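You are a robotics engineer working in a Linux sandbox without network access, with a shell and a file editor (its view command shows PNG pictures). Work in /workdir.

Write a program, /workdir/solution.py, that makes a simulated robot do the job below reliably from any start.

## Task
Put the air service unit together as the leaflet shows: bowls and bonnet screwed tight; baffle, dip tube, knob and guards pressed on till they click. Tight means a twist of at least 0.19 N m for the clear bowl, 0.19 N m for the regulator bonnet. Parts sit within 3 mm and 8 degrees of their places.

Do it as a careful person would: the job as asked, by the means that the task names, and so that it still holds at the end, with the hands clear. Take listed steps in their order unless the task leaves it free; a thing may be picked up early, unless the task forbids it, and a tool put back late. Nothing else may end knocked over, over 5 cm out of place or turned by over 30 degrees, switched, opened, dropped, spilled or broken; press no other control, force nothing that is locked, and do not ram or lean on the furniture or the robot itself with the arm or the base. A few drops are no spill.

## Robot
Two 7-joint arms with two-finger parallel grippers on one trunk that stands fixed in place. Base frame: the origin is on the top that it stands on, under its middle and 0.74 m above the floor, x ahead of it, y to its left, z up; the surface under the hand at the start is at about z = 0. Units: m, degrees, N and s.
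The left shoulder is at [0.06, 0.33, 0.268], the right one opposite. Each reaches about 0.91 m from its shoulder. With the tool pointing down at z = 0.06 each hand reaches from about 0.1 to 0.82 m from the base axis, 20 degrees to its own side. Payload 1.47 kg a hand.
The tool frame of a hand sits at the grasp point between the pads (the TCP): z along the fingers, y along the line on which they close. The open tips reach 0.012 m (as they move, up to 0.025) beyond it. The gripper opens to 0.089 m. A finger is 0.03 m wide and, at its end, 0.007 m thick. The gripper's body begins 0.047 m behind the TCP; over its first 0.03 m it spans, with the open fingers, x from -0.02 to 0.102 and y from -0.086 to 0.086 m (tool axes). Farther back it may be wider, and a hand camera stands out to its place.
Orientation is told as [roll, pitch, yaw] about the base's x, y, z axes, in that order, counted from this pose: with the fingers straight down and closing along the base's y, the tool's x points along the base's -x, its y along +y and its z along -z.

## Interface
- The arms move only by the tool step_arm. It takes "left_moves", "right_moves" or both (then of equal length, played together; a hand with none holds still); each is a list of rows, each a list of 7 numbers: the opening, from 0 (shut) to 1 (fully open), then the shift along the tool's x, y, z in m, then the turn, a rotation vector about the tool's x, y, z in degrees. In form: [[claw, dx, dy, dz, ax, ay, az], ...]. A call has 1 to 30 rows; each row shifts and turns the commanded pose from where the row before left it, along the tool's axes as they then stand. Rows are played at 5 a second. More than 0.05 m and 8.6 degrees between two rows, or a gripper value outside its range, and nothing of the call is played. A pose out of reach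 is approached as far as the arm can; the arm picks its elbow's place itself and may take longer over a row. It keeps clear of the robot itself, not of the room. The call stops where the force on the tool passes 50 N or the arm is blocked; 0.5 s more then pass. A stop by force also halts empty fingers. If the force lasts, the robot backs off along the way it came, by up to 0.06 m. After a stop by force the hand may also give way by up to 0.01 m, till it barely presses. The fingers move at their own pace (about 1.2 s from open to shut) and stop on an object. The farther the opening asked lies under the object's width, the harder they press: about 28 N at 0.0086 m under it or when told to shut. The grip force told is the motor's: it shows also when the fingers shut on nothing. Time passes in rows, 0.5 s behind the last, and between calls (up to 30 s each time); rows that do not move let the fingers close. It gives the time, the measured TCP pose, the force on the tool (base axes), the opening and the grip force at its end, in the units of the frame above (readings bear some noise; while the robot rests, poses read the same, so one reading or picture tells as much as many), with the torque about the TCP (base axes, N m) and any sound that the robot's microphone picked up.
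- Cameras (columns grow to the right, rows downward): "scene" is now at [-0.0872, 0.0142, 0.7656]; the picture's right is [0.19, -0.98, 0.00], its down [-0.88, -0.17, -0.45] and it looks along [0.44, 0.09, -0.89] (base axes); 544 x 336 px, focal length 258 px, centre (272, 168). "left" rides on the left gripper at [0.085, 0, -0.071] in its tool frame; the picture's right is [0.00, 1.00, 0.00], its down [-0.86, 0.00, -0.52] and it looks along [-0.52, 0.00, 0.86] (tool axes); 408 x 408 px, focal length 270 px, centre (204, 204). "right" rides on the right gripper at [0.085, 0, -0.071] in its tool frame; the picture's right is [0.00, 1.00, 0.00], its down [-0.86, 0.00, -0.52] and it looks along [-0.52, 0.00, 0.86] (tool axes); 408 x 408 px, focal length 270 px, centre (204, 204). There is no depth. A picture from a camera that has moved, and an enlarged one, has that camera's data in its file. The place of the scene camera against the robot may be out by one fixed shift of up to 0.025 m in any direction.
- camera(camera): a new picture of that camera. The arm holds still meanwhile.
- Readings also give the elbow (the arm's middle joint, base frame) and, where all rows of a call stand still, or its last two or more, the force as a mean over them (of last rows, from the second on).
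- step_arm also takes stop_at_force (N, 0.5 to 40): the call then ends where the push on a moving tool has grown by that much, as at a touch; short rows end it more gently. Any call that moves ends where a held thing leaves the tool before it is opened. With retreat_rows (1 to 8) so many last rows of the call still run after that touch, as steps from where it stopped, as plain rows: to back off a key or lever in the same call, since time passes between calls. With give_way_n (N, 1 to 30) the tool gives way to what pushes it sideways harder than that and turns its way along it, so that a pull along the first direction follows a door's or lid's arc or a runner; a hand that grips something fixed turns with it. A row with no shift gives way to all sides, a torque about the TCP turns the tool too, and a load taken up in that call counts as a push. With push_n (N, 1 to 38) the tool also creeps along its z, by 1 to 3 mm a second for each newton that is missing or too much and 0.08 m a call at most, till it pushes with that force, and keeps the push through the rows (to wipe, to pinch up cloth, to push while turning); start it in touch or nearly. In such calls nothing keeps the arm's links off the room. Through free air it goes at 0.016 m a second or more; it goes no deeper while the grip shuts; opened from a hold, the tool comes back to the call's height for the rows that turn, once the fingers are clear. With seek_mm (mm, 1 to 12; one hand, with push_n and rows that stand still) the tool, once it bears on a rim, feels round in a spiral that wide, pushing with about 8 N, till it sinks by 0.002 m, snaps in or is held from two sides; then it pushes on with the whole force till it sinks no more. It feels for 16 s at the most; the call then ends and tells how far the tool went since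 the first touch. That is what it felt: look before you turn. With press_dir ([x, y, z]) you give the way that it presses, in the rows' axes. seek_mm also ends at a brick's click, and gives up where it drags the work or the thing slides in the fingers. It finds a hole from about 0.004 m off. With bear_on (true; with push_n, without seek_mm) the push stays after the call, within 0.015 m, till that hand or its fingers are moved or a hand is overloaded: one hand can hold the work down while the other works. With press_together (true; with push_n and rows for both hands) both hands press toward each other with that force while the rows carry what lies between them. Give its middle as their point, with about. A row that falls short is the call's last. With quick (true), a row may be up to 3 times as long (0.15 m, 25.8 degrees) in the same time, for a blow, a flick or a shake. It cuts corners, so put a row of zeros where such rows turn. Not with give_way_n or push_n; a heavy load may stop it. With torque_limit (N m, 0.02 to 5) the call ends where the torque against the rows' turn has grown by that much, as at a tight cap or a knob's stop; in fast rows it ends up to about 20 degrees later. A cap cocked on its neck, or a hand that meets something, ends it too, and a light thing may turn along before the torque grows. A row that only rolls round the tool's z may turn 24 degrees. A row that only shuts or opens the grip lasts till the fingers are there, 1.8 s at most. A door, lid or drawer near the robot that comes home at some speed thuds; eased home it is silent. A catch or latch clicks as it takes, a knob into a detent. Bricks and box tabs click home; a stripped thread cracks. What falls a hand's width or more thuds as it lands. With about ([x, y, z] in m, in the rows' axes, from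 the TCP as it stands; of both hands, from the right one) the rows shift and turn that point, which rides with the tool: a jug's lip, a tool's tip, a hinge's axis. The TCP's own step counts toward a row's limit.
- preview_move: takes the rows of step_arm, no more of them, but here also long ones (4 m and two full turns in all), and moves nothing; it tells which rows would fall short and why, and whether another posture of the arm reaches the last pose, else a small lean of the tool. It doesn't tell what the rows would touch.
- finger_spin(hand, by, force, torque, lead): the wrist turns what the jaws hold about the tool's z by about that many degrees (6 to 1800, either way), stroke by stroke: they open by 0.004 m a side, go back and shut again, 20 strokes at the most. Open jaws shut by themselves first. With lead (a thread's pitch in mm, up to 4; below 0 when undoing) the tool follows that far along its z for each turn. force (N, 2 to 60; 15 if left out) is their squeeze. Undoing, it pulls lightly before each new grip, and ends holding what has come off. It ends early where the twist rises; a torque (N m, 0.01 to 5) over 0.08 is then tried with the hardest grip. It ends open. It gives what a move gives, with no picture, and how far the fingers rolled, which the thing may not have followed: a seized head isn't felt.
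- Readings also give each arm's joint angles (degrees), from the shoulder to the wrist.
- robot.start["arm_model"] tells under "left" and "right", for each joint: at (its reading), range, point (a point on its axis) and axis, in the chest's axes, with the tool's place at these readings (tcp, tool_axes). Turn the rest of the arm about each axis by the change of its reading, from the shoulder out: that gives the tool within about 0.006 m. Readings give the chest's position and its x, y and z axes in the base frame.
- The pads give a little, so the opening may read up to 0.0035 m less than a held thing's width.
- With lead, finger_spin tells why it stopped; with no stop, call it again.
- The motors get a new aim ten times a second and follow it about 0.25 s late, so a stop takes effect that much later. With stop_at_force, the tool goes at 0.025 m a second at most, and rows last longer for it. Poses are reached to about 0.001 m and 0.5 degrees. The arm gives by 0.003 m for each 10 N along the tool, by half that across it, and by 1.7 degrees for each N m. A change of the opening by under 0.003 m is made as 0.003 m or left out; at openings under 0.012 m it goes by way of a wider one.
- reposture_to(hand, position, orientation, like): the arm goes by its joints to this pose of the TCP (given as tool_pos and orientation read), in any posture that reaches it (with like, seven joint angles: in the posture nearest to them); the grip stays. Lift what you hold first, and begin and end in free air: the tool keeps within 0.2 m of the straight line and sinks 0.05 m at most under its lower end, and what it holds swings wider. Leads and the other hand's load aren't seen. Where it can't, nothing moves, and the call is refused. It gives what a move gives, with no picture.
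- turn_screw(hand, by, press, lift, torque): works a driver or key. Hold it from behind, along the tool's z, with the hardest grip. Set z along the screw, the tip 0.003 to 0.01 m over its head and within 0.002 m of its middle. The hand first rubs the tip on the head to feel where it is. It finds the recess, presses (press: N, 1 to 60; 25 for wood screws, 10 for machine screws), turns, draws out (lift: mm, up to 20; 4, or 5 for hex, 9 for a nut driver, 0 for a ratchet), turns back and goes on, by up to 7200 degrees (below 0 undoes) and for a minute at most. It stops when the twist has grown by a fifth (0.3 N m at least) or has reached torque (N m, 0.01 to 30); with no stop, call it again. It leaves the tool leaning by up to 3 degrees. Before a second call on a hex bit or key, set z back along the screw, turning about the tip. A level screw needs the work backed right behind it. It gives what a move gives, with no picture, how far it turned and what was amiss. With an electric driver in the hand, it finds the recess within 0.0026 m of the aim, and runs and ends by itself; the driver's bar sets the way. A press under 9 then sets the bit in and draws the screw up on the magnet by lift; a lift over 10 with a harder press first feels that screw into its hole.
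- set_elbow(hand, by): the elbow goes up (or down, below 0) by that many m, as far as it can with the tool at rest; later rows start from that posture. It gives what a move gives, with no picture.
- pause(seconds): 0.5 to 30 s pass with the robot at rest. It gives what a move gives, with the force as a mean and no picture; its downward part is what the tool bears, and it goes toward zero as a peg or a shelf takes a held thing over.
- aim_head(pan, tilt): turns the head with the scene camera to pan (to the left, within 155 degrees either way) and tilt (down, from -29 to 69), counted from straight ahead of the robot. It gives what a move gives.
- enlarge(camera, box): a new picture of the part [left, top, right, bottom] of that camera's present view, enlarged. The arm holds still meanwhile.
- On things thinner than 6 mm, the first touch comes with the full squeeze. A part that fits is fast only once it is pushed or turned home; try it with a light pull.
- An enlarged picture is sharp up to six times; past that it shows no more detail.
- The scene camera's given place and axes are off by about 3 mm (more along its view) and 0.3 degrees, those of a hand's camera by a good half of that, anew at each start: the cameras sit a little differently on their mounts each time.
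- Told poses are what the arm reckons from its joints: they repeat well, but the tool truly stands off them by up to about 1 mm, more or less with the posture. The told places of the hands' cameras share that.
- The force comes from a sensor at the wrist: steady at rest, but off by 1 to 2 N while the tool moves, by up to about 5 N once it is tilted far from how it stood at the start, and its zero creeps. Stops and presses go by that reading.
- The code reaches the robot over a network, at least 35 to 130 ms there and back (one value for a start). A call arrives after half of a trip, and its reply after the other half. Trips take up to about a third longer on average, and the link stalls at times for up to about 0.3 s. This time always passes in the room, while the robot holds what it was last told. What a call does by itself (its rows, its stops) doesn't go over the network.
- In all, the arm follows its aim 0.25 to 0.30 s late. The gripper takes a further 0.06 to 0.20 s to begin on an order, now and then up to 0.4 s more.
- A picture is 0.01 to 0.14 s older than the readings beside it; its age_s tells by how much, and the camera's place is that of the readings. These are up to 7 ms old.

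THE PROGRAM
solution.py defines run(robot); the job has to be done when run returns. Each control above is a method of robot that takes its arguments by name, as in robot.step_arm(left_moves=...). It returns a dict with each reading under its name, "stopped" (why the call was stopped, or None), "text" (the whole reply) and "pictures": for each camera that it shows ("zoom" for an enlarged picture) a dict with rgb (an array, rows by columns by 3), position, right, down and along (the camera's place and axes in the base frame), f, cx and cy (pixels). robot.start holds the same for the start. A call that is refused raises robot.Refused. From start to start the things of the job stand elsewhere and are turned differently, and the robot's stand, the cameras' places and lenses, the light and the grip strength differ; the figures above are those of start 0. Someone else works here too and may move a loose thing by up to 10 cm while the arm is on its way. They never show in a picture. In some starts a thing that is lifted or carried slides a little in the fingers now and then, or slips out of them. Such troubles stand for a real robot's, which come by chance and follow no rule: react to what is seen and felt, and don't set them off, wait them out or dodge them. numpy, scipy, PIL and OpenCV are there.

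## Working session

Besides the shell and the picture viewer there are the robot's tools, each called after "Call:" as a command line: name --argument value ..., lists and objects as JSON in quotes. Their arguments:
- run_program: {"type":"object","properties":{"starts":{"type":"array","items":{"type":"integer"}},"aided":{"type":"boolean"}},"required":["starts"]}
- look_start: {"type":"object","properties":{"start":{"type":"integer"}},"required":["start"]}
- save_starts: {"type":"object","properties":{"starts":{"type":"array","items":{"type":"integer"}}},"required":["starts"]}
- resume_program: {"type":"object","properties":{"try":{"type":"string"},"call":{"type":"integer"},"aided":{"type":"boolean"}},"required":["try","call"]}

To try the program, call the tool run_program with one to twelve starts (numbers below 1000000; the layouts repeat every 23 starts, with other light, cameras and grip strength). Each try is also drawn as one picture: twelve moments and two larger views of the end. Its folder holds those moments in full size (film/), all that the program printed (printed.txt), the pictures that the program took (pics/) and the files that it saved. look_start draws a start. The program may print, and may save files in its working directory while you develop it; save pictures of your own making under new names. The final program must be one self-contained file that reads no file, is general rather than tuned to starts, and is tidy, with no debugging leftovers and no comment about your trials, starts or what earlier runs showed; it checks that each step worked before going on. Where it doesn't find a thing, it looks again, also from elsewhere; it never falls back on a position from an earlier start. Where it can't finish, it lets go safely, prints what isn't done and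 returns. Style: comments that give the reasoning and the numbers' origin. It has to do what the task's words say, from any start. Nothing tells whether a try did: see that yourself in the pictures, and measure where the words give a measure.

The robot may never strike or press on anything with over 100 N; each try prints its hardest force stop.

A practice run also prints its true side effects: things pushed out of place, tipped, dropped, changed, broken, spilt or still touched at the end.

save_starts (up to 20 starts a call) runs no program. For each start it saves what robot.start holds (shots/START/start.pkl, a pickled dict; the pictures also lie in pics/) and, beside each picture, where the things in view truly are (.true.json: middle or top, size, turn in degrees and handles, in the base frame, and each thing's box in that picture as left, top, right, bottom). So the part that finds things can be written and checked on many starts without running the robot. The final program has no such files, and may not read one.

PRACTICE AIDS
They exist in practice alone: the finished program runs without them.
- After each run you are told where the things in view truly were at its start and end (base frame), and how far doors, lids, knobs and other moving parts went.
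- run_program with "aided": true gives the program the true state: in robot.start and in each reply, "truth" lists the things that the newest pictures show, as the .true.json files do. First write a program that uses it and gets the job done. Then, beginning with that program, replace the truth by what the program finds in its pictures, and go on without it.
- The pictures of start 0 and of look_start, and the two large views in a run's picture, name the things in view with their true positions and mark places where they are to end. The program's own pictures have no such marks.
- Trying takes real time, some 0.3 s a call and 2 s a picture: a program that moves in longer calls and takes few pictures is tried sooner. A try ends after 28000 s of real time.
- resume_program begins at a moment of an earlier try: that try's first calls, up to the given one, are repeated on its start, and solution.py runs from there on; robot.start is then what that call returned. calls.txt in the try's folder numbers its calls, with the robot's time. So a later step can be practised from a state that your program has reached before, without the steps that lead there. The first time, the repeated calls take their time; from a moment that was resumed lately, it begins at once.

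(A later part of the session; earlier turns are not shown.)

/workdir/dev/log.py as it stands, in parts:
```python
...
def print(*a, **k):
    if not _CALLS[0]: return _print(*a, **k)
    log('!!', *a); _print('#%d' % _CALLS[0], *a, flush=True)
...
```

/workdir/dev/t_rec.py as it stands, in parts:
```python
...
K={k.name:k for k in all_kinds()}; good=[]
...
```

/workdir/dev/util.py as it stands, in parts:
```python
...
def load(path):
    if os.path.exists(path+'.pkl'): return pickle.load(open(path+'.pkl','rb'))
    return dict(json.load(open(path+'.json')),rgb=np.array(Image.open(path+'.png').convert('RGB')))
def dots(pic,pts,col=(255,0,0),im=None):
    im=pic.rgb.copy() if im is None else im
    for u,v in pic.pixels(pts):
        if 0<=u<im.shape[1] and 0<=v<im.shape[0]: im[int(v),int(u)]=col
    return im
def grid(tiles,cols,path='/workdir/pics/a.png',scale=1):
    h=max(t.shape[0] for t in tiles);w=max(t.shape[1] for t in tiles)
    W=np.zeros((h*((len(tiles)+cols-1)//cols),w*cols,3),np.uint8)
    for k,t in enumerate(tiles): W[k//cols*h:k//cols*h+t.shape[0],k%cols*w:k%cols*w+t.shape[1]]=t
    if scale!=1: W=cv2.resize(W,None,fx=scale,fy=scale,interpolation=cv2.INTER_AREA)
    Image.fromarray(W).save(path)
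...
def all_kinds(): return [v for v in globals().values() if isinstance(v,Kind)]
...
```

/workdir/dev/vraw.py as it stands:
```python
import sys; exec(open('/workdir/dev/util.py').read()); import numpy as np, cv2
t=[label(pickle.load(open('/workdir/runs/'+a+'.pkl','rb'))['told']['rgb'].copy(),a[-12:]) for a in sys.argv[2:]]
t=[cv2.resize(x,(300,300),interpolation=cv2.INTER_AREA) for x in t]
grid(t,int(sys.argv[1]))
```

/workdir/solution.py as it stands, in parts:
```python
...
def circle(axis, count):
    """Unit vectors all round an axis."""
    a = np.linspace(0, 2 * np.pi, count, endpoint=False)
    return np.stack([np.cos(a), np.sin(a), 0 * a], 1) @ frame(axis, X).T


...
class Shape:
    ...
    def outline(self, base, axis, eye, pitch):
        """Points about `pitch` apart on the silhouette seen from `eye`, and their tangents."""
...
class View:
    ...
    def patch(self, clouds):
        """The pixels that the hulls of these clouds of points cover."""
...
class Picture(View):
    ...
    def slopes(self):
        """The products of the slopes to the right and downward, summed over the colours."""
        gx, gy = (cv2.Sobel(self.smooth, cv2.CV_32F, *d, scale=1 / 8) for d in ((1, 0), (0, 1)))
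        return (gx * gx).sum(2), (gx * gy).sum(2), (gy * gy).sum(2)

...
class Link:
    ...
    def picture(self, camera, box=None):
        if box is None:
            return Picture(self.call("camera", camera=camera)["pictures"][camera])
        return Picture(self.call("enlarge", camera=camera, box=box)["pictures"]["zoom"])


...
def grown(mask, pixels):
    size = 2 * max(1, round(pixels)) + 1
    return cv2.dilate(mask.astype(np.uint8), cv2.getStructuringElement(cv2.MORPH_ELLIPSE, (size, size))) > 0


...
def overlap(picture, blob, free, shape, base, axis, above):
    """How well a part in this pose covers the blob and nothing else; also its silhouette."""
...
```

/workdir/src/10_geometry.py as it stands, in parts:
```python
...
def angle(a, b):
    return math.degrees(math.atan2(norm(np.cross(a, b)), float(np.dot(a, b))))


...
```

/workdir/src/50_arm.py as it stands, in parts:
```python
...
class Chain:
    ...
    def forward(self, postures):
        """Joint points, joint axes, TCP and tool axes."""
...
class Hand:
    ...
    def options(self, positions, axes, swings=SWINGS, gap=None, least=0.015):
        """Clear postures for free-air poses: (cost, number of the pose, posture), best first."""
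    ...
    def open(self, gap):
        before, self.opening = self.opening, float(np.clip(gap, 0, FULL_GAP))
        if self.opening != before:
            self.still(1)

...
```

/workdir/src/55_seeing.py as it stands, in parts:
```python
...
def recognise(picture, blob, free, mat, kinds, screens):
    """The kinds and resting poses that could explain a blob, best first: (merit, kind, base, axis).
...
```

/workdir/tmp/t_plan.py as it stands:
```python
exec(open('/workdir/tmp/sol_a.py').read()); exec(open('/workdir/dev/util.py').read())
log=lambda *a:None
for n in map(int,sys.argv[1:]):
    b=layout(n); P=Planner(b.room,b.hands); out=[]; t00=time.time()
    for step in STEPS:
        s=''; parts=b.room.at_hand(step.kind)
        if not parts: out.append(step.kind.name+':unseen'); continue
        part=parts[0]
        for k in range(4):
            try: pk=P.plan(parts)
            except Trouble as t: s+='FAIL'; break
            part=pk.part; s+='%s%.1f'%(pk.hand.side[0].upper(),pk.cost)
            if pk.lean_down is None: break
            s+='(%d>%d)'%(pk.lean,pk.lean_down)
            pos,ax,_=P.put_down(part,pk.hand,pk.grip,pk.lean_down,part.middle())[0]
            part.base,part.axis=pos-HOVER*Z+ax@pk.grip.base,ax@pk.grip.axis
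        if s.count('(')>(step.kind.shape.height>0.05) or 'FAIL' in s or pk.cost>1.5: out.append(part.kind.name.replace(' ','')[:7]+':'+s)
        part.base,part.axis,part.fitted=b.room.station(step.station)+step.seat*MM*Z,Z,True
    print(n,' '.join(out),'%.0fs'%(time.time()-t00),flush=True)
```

```bash
cd /workdir && cat dev/log.py dev/sub.py dev/t_rec.py dev/t_plan.py dev/t_state.py dev/util.py build.sh
```

```text
import pickle, time
def _fmt(a):
    if isinstance(a, (np.ndarray, list, tuple)):
        try: return str(np.round(np.array(a, float), 4 if np.abs(np.array(a, float)).max() < 1.01 else 2).tolist())
        except Exception: return str(a)
    if isinstance(a, (float, np.floating)): return '%.4f' % a
    return str(a)
_CALLS = [0]
def log(*a):
    with open('log.txt', 'a') as f: _print('#%d' % _CALLS[0], ' '.join(_fmt(x) for x in a), file=f)
_call = Link.call
def _counted(self, control, **k):
    _CALLS[0] += 1
    try: r = _call(self, control, **k)
    except Trouble as t:
        _CALLS[0] -= 1; log('REFUSED', t, _fmt(k.get('position')), _fmt(k.get('orientation')), _fmt(k.get('like'))); raise
    ex = [l for l in r['text'].split('\n') if not l.startswith(('left_', 'right_', 'chest', 'head', 'clock', 'left joints allow', 'right joints allow')) and 'cx and cy' not in l]
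    if control not in ('camera', 'enlarge') and (ex or r['stopped']):
        s = k.get('hand') or ('left' if 'left_moves' in k else 'right')
        log('   ~', control, r['clock'], r[s + '_tool_pos'], 'F', r[s + '_force'], 'gap', r[s + '_finger_gap'], (r['stopped'] or '').replace('the force on the tool changed by as much as was asked','FORCE').replace('the commanded pose now','cmd').replace('; cmd lies on the row\'s line, as far along as the tool got','').replace('stopped in row','row')[:230], [e[:330] for e in ex if e != r['stopped']])
    return r
Link.call = _counted
_LINK = [None]
_init = Link.__init__
def _init2(self, robot):
    _init(self, robot); _LINK[0] = self
Link.__init__ = _init2
def truth(part):
    tr = _LINK[0].reply.get('truth')
    if tr:
        for t in (tr['things'] if isinstance(tr, dict) else tr):
            if np.linalg.norm(np.array(t['centre'][:2]) - part.base[:2]) < 0.03 and part.kind.name.split()[-1] in t['name']: log('   TRUE', t['name'], np.array(t['centre']) * 1000, np.array(t['foot_top_z']) * 1000, t['tilt'], t['yaw'])
def keep(picture, part, hand):
    from PIL import Image
    Image.fromarray(picture.rgb).save('k%03d.jpg' % _CALLS[0], quality=92)
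def save_state(f):
    if not hasattr(f, 'room') or f.room is None: return
    pickle.dump(dict(origin=f.room.origin, axes=f.room.axes, leaflet=f.room.leaflet, hands=[dict(fix=h.fix, stations=h.stations, parked=h.parked, aim=h.aim, stows=h.stows, pick=h.pick and dict(lean=h.pick.lean, lean_down=h.pick.lean_down), opening=h.opening, camera=h.camera, lens=(h.lens.f, h.lens.middle, h.lens.size), chain=h.chain.__dict__) for h in f.hands],
        parts=[dict(kind=p.kind.name, base=p.base, axis=p.axis, fitted=p.fitted, slid=p.slid, marks=p.marks and p.marks.__dict__, hand=p.hand and p.hand.side, grip=p.grip and p.grip.__dict__) for p in f.room.parts]), open('state%03d.pkl' % _CALLS[0], 'wb'))
def load_state(robot, path, start):
    first = pickle.load(open('/workdir/shots/%d/start.pkl' % start, 'rb')); s = pickle.load(open('/workdir/runs/' + path + '.pkl', 'rb'))
    now = robot.start
    class R: start = first
    f = Fitter(R); f.link.robot = robot; f.link.reply = {**first, **now}
    _CALLS[0] = int(path.split('state')[-1])
    f.room = Room(s['origin'], s['axes']); f.room.leaflet = s.get('leaflet', (np.array([0.17, 0.02, 0]), np.eye(3))); f.planner = Planner(f.room, f.hands)
    for h, d in zip(f.hands, s['hands']):
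        h.room, h.fix, h.stations, h.parked, h.aim, h.opening = f.room, d['fix'], d['stations'], d['parked'], d['aim'], d['opening']
    for h, d in zip(f.hands, s['hands']):
        h.stows = d.get('stows'); h.pick = Pick.__new__(Pick); h.pick.__dict__.update(d.get('pick') or dict(lean=0, lean_down=d.get('lean_down')))
    K = {k.name: k for k in globals().values() if isinstance(k, Kind)}
    for d in s['parts']:
        p = Part(K[d['kind']]); p.base, p.axis, p.fitted, p.slid = d['base'], d['axis'], d['fitted'], d.get('slid', False)
        if d.get('marks'): p.marks = GripMarks.__new__(GripMarks); p.marks.__dict__ = d['marks']
        if d['hand']: p.hand = f.hands[d['hand'] == 'right']; p.hand.part = p; p.grip = Grip(**d['grip'])
        f.room.parts.append(p)
    return f
def show(r):
    log('TEXT', [l for l in r['text'].split('\n') if not l.startswith(('left_', 'right_', 'chest', 'head', 'left joints allow', 'right joints allow'))], [k for k in r if not k.startswith(('left_', 'right_'))])
def true_in_hand(hand):
    tr = _LINK[0].reply.get('truth'); part = hand.part
    if not tr: return ''
    pos, ax = hand.pose; mid = pos + ax @ (part.grip.base + part.grip.axis * part.shape.height / 2)
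    ts = [t for t in (tr['things'] if isinstance(tr, dict) else tr) if _isa(t, part.kind) and norm(np.array(t['centre']) - mid) < 0.04]
    if not ts: return 'TRUE?'
    t = min(ts, key=lambda t: norm(np.array(t['centre']) - mid))
    return 'TRUE %s tilt %s/%.0f' % (_fmt(((np.array(t['centre']) - mid) @ ax * 1000).round(1) + 0.0), t['tilt'], angle(ax @ part.grip.axis, Z))
def keep_blob(picture, blob, free, mat, hand):
    pickle.dump(dict(told=dict(position=picture.eye, right=picture.axes[:, 0], down=picture.axes[:, 1], along=picture.axes[:, 2], f=picture.f, cx=picture.middle[0], cy=picture.middle[1], rgb=picture.rgb),
        blob=np.packbits(blob), free=np.packbits(free), mat=np.packbits(mat), boxes=[s.__dict__ for s in hand.fingers()], truth=_LINK[0].reply.get('truth')), open('b%03d.pkl' % _CALLS[0], 'wb'))
def _things():
    tr = _LINK[0].reply.get('truth')
    return [] if not tr else tr['things'] if isinstance(tr, dict) else tr
def _isa(t, kind): return TRUE_NAMES.get(t['name']) == kind.name
TRUE_NAMES={'swirl ring':'swirl ring','filter element':'filter element','filter baffle':'baffle','dip tube':'dip tube','poppet spring':'poppet spring','brass poppet':'poppet','regulator diaphragm':'diaphragm','main spring':'main spring','spring button':'spring button','regulator bonnet':'bonnet','regulator knob':'knob','clear bowl':'bowl','bowl guard':'guard'}
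def true_at(step, seat):
    return ' '.join('TRUE %s z%s tilt %s' % (_fmt((np.array(t['centre'][:2]) - seat[:2]) * 1000 + 1e-9), _fmt(np.array(t['foot_top_z']) * 1000), t['tilt']) for t in _things() if _isa(t, step.kind) and norm(np.array(t['centre'][:2]) - seat[:2]) < 0.04)
def keep_seat(picture, step, seat, hand):
    pickle.dump(dict(told=dict(position=picture.eye, right=picture.axes[:, 0], down=picture.axes[:, 1], along=picture.axes[:, 2], f=picture.f, cx=picture.middle[0], cy=picture.middle[1], rgb=picture.rgb),
        step=STEPS.index(step), seat=seat, boxes=[s.__dict__ for s in hand.fingers()], true=true_at(step, seat)), open('s%03d.pkl' % _CALLS[0], 'wb'))
_print = print
def print(*a, **k):
    if not _CALLS[0]: return _print(*a, **k)
    log('!!', *a); _print('#%d' % _CALLS[0], *a, flush=True)
def steps(f, which):
    for s in which: f.complete(s)
    for h in f.hands: f.park(h)
_run = run
def run(robot):
    try: _run(robot)
    except Exception as e:
        import traceback; log(traceback.format_exc()); print('ENDED BY', repr(e))
def sub(p,*pairs):
    p='/workdir/src/'+p; s=open(p).read()
    for a,b in pairs:
        assert s.count(a)==1,(p,s.count(a),a)
        s=s.replace(a,b)
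    open(p,'w').write(s)
def between(p,a,b,new):
    p='/workdir/src/'+p; s=open(p).read(); assert s.count(a)==1,(a,s.count(a)); i=s.index(a); j=s.index(b,i+1) if b else len(s)
    open(p,'w').write(s[:i]+new+s[j:])
# re-run recognise on saved identify blobs and compare with the truth saved with them
exec(open('/workdir/solution.py').read()); exec(open('/workdir/dev/util.py').read())
K={k.name:k for k in all_kinds()}; good=[]
for pat in sys.argv[1:]:
  for f in sorted(glob.glob('/workdir/runs/%s/b[0-9]*.pkl'%pat)):
    d=pickle.load(open(f,'rb')); pic=Picture(d['told']); h,w=d['told']['rgb'].shape[:2]
    blob,free,mat=(np.unpackbits(d[k])[:h*w].reshape(h,w)>0 for k in ('blob','free','mat'))
    boxes=[]
    for b in d['boxes']: x=Box((0,0,0),(1,1,1)); x.__dict__.update(b); boxes.append(x)
    merit,kind,base,axis=recognise(pic,blob,free,mat,list(K.values()),boxes)
    rim=grown(np.pad(blob,2),2)&~np.pad(blob,2); cut=1-np.pad(free,2)[rim].mean()
    tr=d['truth']; tr=(tr['things'] if isinstance(tr,dict) else tr) or []
    ok='?'
    if kind and tr:
        mid=base+axis*kind.shape.height/2; t=min(tr,key=lambda t:norm(np.array(t['centre'])-mid))
        ta=turn(Z,t['yaw'])@turn(Y,t['tilt'])@Z; e=norm(flat(np.array(t['centre'])-mid))*1000
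        ok='ok' if TRUE.get(t['name'])==kind.name and e<6 and (abs(angle(axis,Z)-t['tilt'])<15 or kind.reversible and abs(180-angle(axis,Z)-t['tilt'])<15) else 'WRONG %s %.0fmm tilt %s'%(t['name'],e,t['tilt'])
    acc=merit>0.72+0.4*cut
    if ok=='ok' and acc: good.append((round(merit-0.4*cut,2),kind.name))
    else: print(f[-20:-4],kind and kind.name,'%.2f cut %.2f'%(merit,cut),'ACCEPT' if acc else 'reject',ok)
print(len(good),sorted(good)[:12])
exec(open('/workdir/solution.py').read()); exec(open('/workdir/dev/util.py').read())
log=lambda *a:None
for n in map(int,sys.argv[1:]):
    b=layout(n); P=Planner(b.room,b.hands); out=[]; t00=time.time()
    for step in STEPS:
        s=''; parts=b.room.at_hand(step.kind)
        if not parts: out.append(step.kind.name+':unseen'); continue
        part=parts[0]
        for k in range(4):
            try: pk=P.plan(parts)
            except Trouble as t: s+='FAIL'; break
            part=pk.part; s+='%s%.1f'%(pk.hand.side[0].upper(),pk.cost)
            if pk.lean_down is None: break
            s+='(%d>%d)'%(pk.lean,pk.lean_down)
            pos,ax,_=P.put_down(part,pk.hand,pk.grip,pk.lean_down,part.middle())[0]
            part.base,part.axis=pos-HOVER*Z+ax@pk.grip.base,ax@pk.grip.axis
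        if s.count('(')>(step.kind.shape.height>0.05) or 'FAIL' in s or pk.cost>1.5: out.append(part.kind.name.replace(' ','')[:7]+':'+s)
        part.base,part.axis,part.fitted=b.room.station(step.station)+step.seat*MM*Z,Z,True
    print(n,' '.join(out),'%.0fs'%(time.time()-t00),flush=True)
# usage: exec'd helper: offline fitter from a saved state with given postures
import sys; sys.path.insert(0,'/workdir')
exec(open('/workdir/solution.py').read())
log=lambda *a: _print(*[_fmt(x) for x in a]); print=_print
def offline_state(path,start,postures={},gaps={}):
    class R: start={}
    f=load_state(R,path,start)
    for h in f.hands:
        q=postures.get(h.side)
        if q is None:
            p,ax=h.aim; q=h.parked
        else:
            q,good=h.chain.solve(h.aim[0][None],h.aim[1][None],[q]); q=q[0]
        f.link.reply[h.side+'_joint angles']=q
        _,_,tcp,tool=h.chain.forward(q)
        f.link.reply[h.side+'_tool_pos']=tcp[0]; f.link.reply[h.side+'_orientation']=Rotation.from_matrix(tool[0]@TOOL_DOWN).as_euler('xyz',degrees=True)
        f.link.reply[h.side+'_finger_gap']=h.part.grip.gap if h.part else h.opening
    return f
import pickle,json,glob,os,sys,time
from PIL import Image
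def load(path):
    if os.path.exists(path+'.pkl'): return pickle.load(open(path+'.pkl','rb'))
    return dict(json.load(open(path+'.json')),rgb=np.array(Image.open(path+'.png').convert('RGB')))
def dots(pic,pts,col=(255,0,0),im=None):
    im=pic.rgb.copy() if im is None else im
    for u,v in pic.pixels(pts):
        if 0<=u<im.shape[1] and 0<=v<im.shape[0]: im[int(v),int(u)]=col
    return im
def grid(tiles,cols,path='/workdir/pics/a.png',scale=1):
    h=max(t.shape[0] for t in tiles);w=max(t.shape[1] for t in tiles)
    W=np.zeros((h*((len(tiles)+cols-1)//cols),w*cols,3),np.uint8)
    for k,t in enumerate(tiles): W[k//cols*h:k//cols*h+t.shape[0],k%cols*w:k%cols*w+t.shape[1]]=t
    if scale!=1: W=cv2.resize(W,None,fx=scale,fy=scale,interpolation=cv2.INTER_AREA)
    Image.fromarray(W).save(path)
def label(im,t):
    im=np.ascontiguousarray(im); cv2.putText(im,t,(3,14),0,0.5,(255,0,255)); return im
TRUE={'swirl ring':'swirl ring','filter element':'filter element','filter baffle':'baffle','dip tube':'dip tube','poppet spring':'poppet spring','brass poppet':'poppet','regulator diaphragm':'diaphragm','main spring':'main spring','spring button':'spring button','regulator bonnet':'bonnet','regulator knob':'knob','clear bowl':'bowl','bowl guard':'guard'}
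def offline(s,e=None):
    class R: start=dict(s['start'])
    b=Bench(R); b.room=Room(s['origin'],s['axes'])
    for h in b.hands: h.room=b.room
    return b
def restore(b,e):
    for h,q in zip(b.hands,e['postures']): b.link.reply[h.side+'_joint angles']=q
    h=b.hands[e['side']=='right']
    _,_,tcp,tool=h.chain.forward(h.posture)
    b.link.reply[h.side+'_tool_pos']=tcp[0]; b.link.reply[h.side+'_orientation']=Rotation.from_matrix(tool[0]@TOOL_DOWN).as_euler('xyz',degrees=True)
    return h
def all_kinds(): return [v for v in globals().values() if isinstance(v,Kind)]
def layout(n):
    st=pickle.load(open('/workdir/shots/%d/start.pkl'%n,'rb')); things={}
    for f in glob.glob('/workdir/shots/%d/pics/*.true.json'%n):
        for t in json.load(open(f))['things']: things[t['name'],tuple(t['centre'])]=t
    class R: start=dict(st)
    b=Bench(R); _,o,ax=guess_unit(Picture(st['pictures']['scene']))
    pic=Picture(st['pictures']['scene']); room=Room(o,ax); room.origin,room.axes,_=fit_unit(room,pic,0.02); *room.leaflet,_=fit_leaflet(room,pic)
    room.origin=np.array([0.348 if room.origin[0]>0.323 else 0.298, round((room.origin[1]+0.01)/0.05)*0.05-0.01,0]); room.axes=np.eye(3); b.room=room
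    K={k.name:k for k in all_kinds()}
    for t in things.values():
        if t['name'] not in TRUE: continue
        p=Part(K[TRUE[t['name']]]); tilt=min(p.kind.rests,key=lambda r:abs(r-t['tilt']))
        p.axis=turn(Z,t['yaw'])@turn(Y,tilt)@Z; p.base=flat(np.array(t['centre'])-p.axis*p.shape.height/2)+p.shape.lift(p.axis)*Z
        b.room.parts.append(p)
    for h in b.hands: h.room=b.room
    for h in b.hands:
        side=-h.chain.mirror; y=np.clip(b.room.origin[1]+side*0.36,-0.5,0.5)
        spots=[(x,y-side*i,0.40) for i in (0,0.05,0.1) for x in (0.36,0.44)]
        o=h.options(np.array(spots),[leaning(0,0)]*6,least=-1); o.sort(key=lambda q:q[0]+0.15*q[1])
        h.parked=o[0][2]; b.link.reply[h.side+'_joint angles']=h.parked
    return b
#!/bin/bash
# ./build.sh final            -> stand-alone program
# ./build.sh dev/log.py ...   -> with logging and extras
cd /workdir
if [ "$1" = final ]; then cat src/*.py | grep -v '#DEV$' | grep -vE '^\s*(log|keep|keep_blob|truth|save_state)\(' > solution.py
else cat src/*.py "$@" > solution.py; fi
python3 -m py_compile solution.py && wc -l solution.py
```

```bash
cd /workdir && python3 - <<'EOF'
s=open('dev/t_rec.py').read()
s=s.replace("    merit,kind,base,axis=recognise(pic,blob,free,mat,list(K.values()),boxes)\n","    gs=recognise(pic,blob,free,mat,list(K.values()),boxes); merit,kind,base,axis=gs[0] if gs else (0,None,None,None)\n")
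s=s.replace("    if ok=='ok' and acc: good","    if kind and kind.cap and os.environ.get('CAPS'): print(f[-20:-4],ok,[('%.2f'%m,k.name[:6],round(angle(a,Z))) for m,k,b,a in gs[:4]])\n    if ok=='ok' and acc: good")
open('dev/t_rec.py','w').write(s)
s=open('dev/util.py').read()
s=s.replace("        h.parked=o[0][2]; b.link.reply[h.side+'_joint angles']=h.parked\n    return b","""        h.parked=o[0][2]; b.link.reply[h.side+'_joint angles']=h.parked
    for h in b.hands: set_stows(h)
    return b
def set_stows(h):
    _,_,tcp,tool=h.chain.forward(h.parked)
    aside=h.options([tcp[0]+[0.12,0,0.06]],[tool[0]],swings=(-150,-100,-50,50,100,150))
    h.stows=[h.parked]+[q for _,_,q in aside]""")
open('dev/util.py','w').write(s)
EOF
./build.sh dev/log.py; (CAPS=1 timeout 550 python3 dev/t_rec.py '027_start5' > tmp/rec5.txt 2>&1 &) ; timeout 550 python3 dev/t_plan.py 9 10 11 14 17; cat tmp/rec5.txt
```

```text
2170 solution.py
9 swirlri:L1.9(-30>-30)L0.6 baffle:R2.0(-15>-15)R0.1 diptube:R0.8(0>0)L2.4(-30>64)L0.4 poppet spring:unseen diaphra:L2.1(-30>-30)L0.1 mainspr:L0.9(-30>-30)L0.1 knob:R1.0(-30>-30)R0.6 bowl:R0.3(0>0)R1.0(-30>60)R0.1 41s
10 poppet spring:unseen poppet:unseen mainspr:L0.7(-30>-30)L0.1 bowl:L0.3(0>0)L1.1(-30>60)R0.1 guard:L0.3(0>0)L1.0(-30>60)L0.1 43s
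11 swirl ring:unseen filtere:L0.7(-30>-30)R0.1 baffle:unseen diptube:R1.8(0>0)L2.4(-30>64)L0.2 poppet spring:unseen poppet:unseen diaphra:R2.0(-30>-30)L0.2 bonnet:R0.5(0>0)R1.5(-30>69)R0.1 29s
14 swirlri:R2.1(-30>-30)L0.8 filtere:L1.0(-30>-30)L0.7 diptube:R1.2(0>0)R2.4(-30>64)R0.1 poppets:R1.3(-30>-30)R0.6 knob:L1.4(-15>-15)R0.2 bowl:L0.4(0>0)R1.1(-30>60)R0.2 bowl:L1.1(30>30)R1.3(-30>60)R0.2 44s
17 diptube:R2.4(0>0)R2.4(-30>64)R0.1 bowl:L0.6(-15>-15)R1.0(-30>60)R0.4 24s
/027_start5/b067 ok [('0.96', 'knob', 0), ('0.75', 'knob', 180), ('0.72', 'knob', 90), ('0.65', 'filter', 90)]
/027_start5/b070 diaphragm 0.72 cut 0.43 reject WRONG filter baffle 9mm tilt 0
/027_start5/b071 ok [('0.95', 'spring', 0), ('0.74', 'spring', 180), ('0.62', 'spring', 90), ('0.62', 'spring', 90)]
/027_start5/b084 None 0.00 cut 0.51 reject ?
/027_start5/b370 ok [('0.97', 'spring', 0), ('0.76', 'spring', 180), ('0.69', 'spring', 90), ('0.54', 'spring', 90)]
/027_start5/b437 ok [('0.92', 'knob', 0), ('0.75', 'knob', 180), ('0.69', 'knob', 90), ('0.69', 'knob', 90)]
/027_start5/b440 ok [('0.91', 'knob', 0), ('0.80', 'knob', 90), ('0.72', 'knob', 180), ('0.64', 'filter', 0)]
/027_start5/b459 ok [('0.68', 'knob', 90), ('0.60', 'knob', 180), ('0.57', 'filter', 0), ('0.54', 'filter', 90)]
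/027_start5/b459 knob 0.68 cut 0.00 reject ok
/027_start5/b477 ok [('0.88', 'knob', 180), ('0.71', 'knob', 0), ('0.67', 'knob', 90), ('0.67', 'knob', 90)]
/027_start5/b503 ok [('0.89', 'knob', 180), ('0.71', 'knob', 0), ('0.67', 'knob', 90), ('0.66', 'knob', 90)]
/027_start5/b517 ok [('0.88', 'knob', 180), ('0.78', 'knob', 0), ('0.65', 'knob', 90), ('0.65', 'knob', 90)]
/027_start5/b523 ok [('0.89', 'knob', 180), ('0.73', 'knob', 0), ('0.65', 'knob', 90), ('0.65', 'knob', 90)]
/027_start5/b529 ok [('0.85', 'knob', 180), ('0.80', 'knob', 90), ('0.69', 'filter', 0), ('0.66', 'knob', 0)]
/027_start5/b532 ok [('0.89', 'knob', 180), ('0.76', 'knob', 90), ('0.71', 'filter', 0), ('0.70', 'knob', 0)]
/027_start5/b537 ok [('0.86', 'knob', 180), ('0.68', 'knob', 0), ('0.67', 'knob', 90), ('0.67', 'knob', 90)]
/027_start5/b564 ok [('0.89', 'knob', 180), ('0.76', 'knob', 0), ('0.66', 'knob', 90), ('0.60', 'filter', 90)]
/027_start5/b568 None 0.00 cut 0.51 reject ?
/027_start5/b569 ok [('0.86', 'knob', 180), ('0.77', 'knob', 0), ('0.59', 'swirl ', 0), ('0.59', 'knob', 90)]
/027_start5/b572 ok [('0.90', 'knob', 180), ('0.77', 'knob', 0), ('0.67', 'knob', 90), ('0.60', 'filter', 90)]
/027_start5/b575 ok [('0.89', 'knob', 180), ('0.76', 'knob', 90), ('0.68', 'knob', 0), ('0.67', 'filter', 0)]
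/027_start5/b579 ok [('0.89', 'knob', 180), ('0.74', 'knob', 0), ('0.67', 'knob', 90), ('0.67', 'knob', 90)]
46 [(np.float64(0.84), 'poppet spring'), (np.float64(0.85), 'knob'), (np.float64(0.86), 'bowl'), (np.float64(0.86), 'knob'), (np.float64(0.86), 'knob'), (np.float64(0.87), 'bowl'), (np.float64(0.88), 'dip tube'), (np.float64(0.88), 'knob'), (np.float64(0.88), 'knob'), (np.float64(0.89), 'knob'), (np.float64(0.89), 'knob'), (np.float64(0.89), 'knob')]
```

```bash
cd /workdir && grep -h "sits" runs/02[67]_start*/log.txt | python3 -c "
import sys,re,collections
d=collections.defaultdict(list)
for l in sys.stdin:
    m=re.match(r'#\d+ sits ([a-z ]+) (\[.*?\]) ([\d.]+) ?(.*)',l)
    d[m[1]].append((eval(m[2])[2],float(m[3]),re.findall(r'z(\[.*?\])',m[4])))
for k,v in d.items():
    print(k,' '.join('%.1f/%.2f'%(a,b) for a,b,c in v))
"; python3 dev/vraw.py 2 027_start5/b459 027_start5/b477
```

```text
swirl ring 1.5/0.91 1.6/0.88 1.6/0.93 1.6/0.94 1.3/0.92 1.2/0.92 1.6/0.92 1.5/0.87 1.4/0.92 1.5/0.93 1.8/0.93 1.4/0.93 2.0/0.91
filter element -0.1/1.00 -0.1/0.99 -0.2/1.00 -0.1/1.00 -0.2/1.00 -0.2/0.99 -0.2/0.98 -0.5/0.97 0.2/1.00 0.0/0.99 0.1/1.00 0.3/1.00
baffle -0.5/0.94 0.2/0.95 -0.3/0.94 0.2/0.88 -0.7/0.93 0.1/0.94 0.2/0.87 0.6/0.90 0.1/0.81 0.9/0.84 0.4/0.83 1.2/0.80 0.6/0.81 1.0/0.85 0.4/0.82 0.9/0.85 -0.2/0.89 -0.1/0.92 0.1/0.95 0.8/0.94 0.6/0.88 0.6/0.93 0.7/0.86 1.3/0.89
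dip tube -0.1/0.99 0.1/0.98 -0.5/0.99 -0.2/1.00 0.0/1.00 0.1/1.00 -0.4/1.00 0.1/0.99 -0.7/0.94 -0.6/0.94 -0.3/0.99 -0.2/0.99 -0.7/0.97 -0.6/0.99 -0.4/1.00 0.0/1.00 -0.3/0.99 -0.1/1.00 0.1/0.99 0.2/1.00 0.1/0.99 0.3/0.99
poppet spring -0.3/0.69 -0.8/0.94 -0.4/0.64 -0.8/0.86 -0.7/0.30 -0.0/0.66 0.0/0.90 -0.5/0.62 -0.6/0.95 0.5/1.00 -0.1/0.80
poppet 3.2/0.88 1.0/0.81 2.7/0.91 -0.7/0.85 1.0/0.90 1.8/0.88 1.6/0.89 2.1/0.87 0.2/0.82 0.8/0.78 0.7/0.77
diaphragm -1.4/0.91 -1.1/0.86 -1.1/0.96 -1.4/0.88 -1.4/0.87 1.0/0.61 -0.9/0.90 -1.2/0.93 -1.2/0.94 -0.9/0.93
main spring -1.4/0.95 -1.3/0.93 -1.7/0.94 -2.7/0.83 -2.6/0.84 -1.7/0.89 -2.1/0.71 -1.8/0.95 -3.4/0.95 -1.6/0.93 -1.7/0.96
spring button 1.2/0.99 0.4/1.00 0.7/1.00 0.8/1.00 0.8/1.00 0.6/1.00 0.9/1.00 1.0/1.00 0.7/1.00 0.9/1.00
bonnet -2.0/0.79 -2.3/0.92 -1.6/0.82 -1.5/0.96 -1.8/0.88 -0.3/0.80 -1.8/0.79 -1.5/0.86 -1.5/0.74 -1.5/0.91 -2.4/0.87 -2.3/0.90 -2.2/0.88 -1.9/0.89 -0.5/0.79 -2.0/0.91 -1.4/0.77 -1.3/0.94 0.1/0.83 -0.5/0.82
knob 1.0/0.97 1.8/0.98 0.9/0.99 1.7/0.96 1.0/1.00 1.7/0.99 1.0/0.96 1.7/0.98 0.8/0.98 1.5/0.91 0.9/0.96 2.0/0.98 1.0/0.99 1.8/0.99 1.0/0.94 1.7/0.94 1.3/1.00 2.0/0.99
bowl -0.4/0.95 -0.7/0.94 -0.3/0.92 -1.0/0.96 -0.2/0.95 -0.3/0.97 -0.9/0.94 -1.0/0.98 -0.2/0.94 -0.4/0.97 -0.4/0.97 -0.8/0.97 -0.2/0.92 -0.1/0.96 -0.1/0.92 -0.6/0.96 -0.1/0.95 0.8/0.88 0.1/0.91 -0.2/0.91 -0.9/0.89 -0.9/0.80 -0.4/0.96 -0.7/0.98 -0.1/0.97 -0.3/0.98 -0.4/0.94 -0.5/0.91 -0.4/0.95 -0.9/0.97 -0.3/0.94 -0.3/0.92 -0.2/0.97 -1.0/0.97
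guard 0.1/0.99 0.3/0.94 0.4/0.91 0.7/0.87 -0.2/0.90 0.6/0.93 0.3/0.89 0.7/0.88 -0.4/0.95 0.3/0.97 0.2/0.95 0.6/0.94 -0.5/0.91 0.4/0.94 -0.5/0.88 -0.7/0.86 -0.0/0.95 0.1/0.91 -0.3/0.94 0.0/0.97 0.3/0.92 0.4/0.90 0.2/0.97 0.6/0.97 -0.1/0.94 0.3/0.96 -0.2/0.99 0.2/0.97 0.4/0.96 0.5/0.93 0.5/0.94 0.8/0.95
```

View /workdir/pics/a.png

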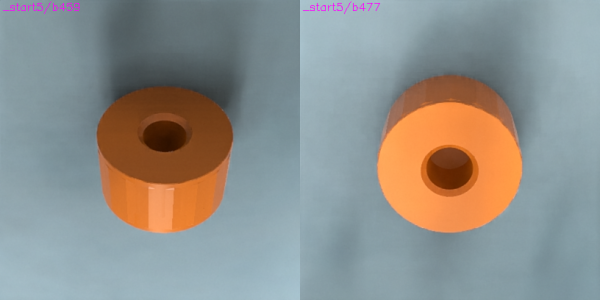

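```bash
cd /workdir && cat > tmp/cap.py <<'EOF'
exec(open('/workdir/solution.py').read()); exec(open('/workdir/dev/util.py').read())
K={k.name:k for k in all_kinds()}
_we=wrong_end
def wrong_end(picture, shape, base, axis):
    top = np.dot(picture.eye - base, axis) > shape.height / 2
    middle = base + top * shape.height * axis
    xx, _, yy = picture.slopes()
    face = picture.patch([middle + 0.8 * shape.radius * circle(axis, 24)])
    print('   we', np.round(axis,2), top, round(angle(picture.eye - middle, axis if top else -axis)), ((xx + yy)[face] > max(9, 16 * np.median(xx + yy))).mean().round(3), np.median(xx+yy), _we(picture,shape,base,axis))
    return _we(picture,shape,base,axis)
_fs=fit_shape
def fit_shape(*a,**k):
    r=_fs(*a,**k); print('   fit',a[1].height,np.round(r[1],2),round(r[2],2)); return r
for f in sys.argv[1:]:
    d=pickle.load(open('/workdir/runs/%s.pkl'%f,'rb')); pic=Picture(d['told']); h,w=d['told']['rgb'].shape[:2]
    blob,free,mat=(np.unpackbits(d[k])[:h*w].reshape(h,w)>0 for k in ('blob','free','mat'))
    gs=recognise(pic,blob,free,mat,list(K.values()),[])
    print([(round(m,2),k.name,np.round(a,2),round(overlap(pic,blob,free,k.shape,b,a,0)[0],2)) for m,k,b,a in gs])
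    print([t for t in (d['truth']['things'] if isinstance(d['truth'],dict) else d['truth']) if 'knob' in t['name']], pic.eye)
    im=pic.rgb.copy(); im[blob&~grown(~blob,1)==False]=im[blob&~grown(~blob,1)==False]
    m,k,b,a=gs[0]; im=dots(pic,k.shape.outline(b,a,pic.eye,0.0003)[0]); im[blob^grown(blob,1)]=(0,255,0)
    grid([im],1,scale=2)
EOF
python3 tmp/cap.py 027_start5/b459
```

```text
   fit 0.022 [-0.12  0.99  0.  ] 0.29
   we [-0.12  0.99  0.  ] True 48 0.135 0.5824992 True
   fit 0.022 [ 0.12 -0.99  0.  ] 0.28
   we [ 0.12 -0.99  0.  ] False 48 0.11 0.5824992 False
   fit 0.022 [ 0.  0. -1.] 0.12
   we [ 0.  0. -1.] False 47 0.174 0.5824992 False
   fit 0.022 [0. 0. 1.] 0.17
   we [0. 0. 1.] True 48 0.173 0.5824992 True
   fit 0.034 [0. 0. 1.] 0.08
   fit 0.034 [0.68 0.73 0.  ] 0.23
   fit 0.01 [-0.15  0.99  0.  ] 0.06
[(np.float64(0.68), 'knob', array([ 0.12, -0.99,  0.  ]), np.float64(0.84)), (np.float64(0.6), 'knob', array([ 0.,  0., -1.]), np.float64(0.76)), (np.float64(0.57), 'filter element', array([0., 0., 1.]), np.float64(0.61)), (np.float64(0.54), 'filter element', array([0.68, 0.73, 0.  ]), np.float64(0.59)), (np.float64(0.53), 'knob', array([-0.12,  0.99,  0.  ]), np.float64(0.84)), (np.float64(0.51), 'knob', array([0., 0., 1.]), np.float64(0.74)), (np.float64(0.47), 'swirl ring', array([-0.15,  0.99,  0.  ]), np.float64(0.53))]
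[{'name': 'regulator knob', 'centre': [0.352, -0.35, 0.019], 'size': [0.038, 0.038, 0.022], 'yaw': -180.0, 'tilt': 90, 'foot_top_z': [-0.008, 0.046]}] [ 0.34858619 -0.2271324   0.13910091]
```

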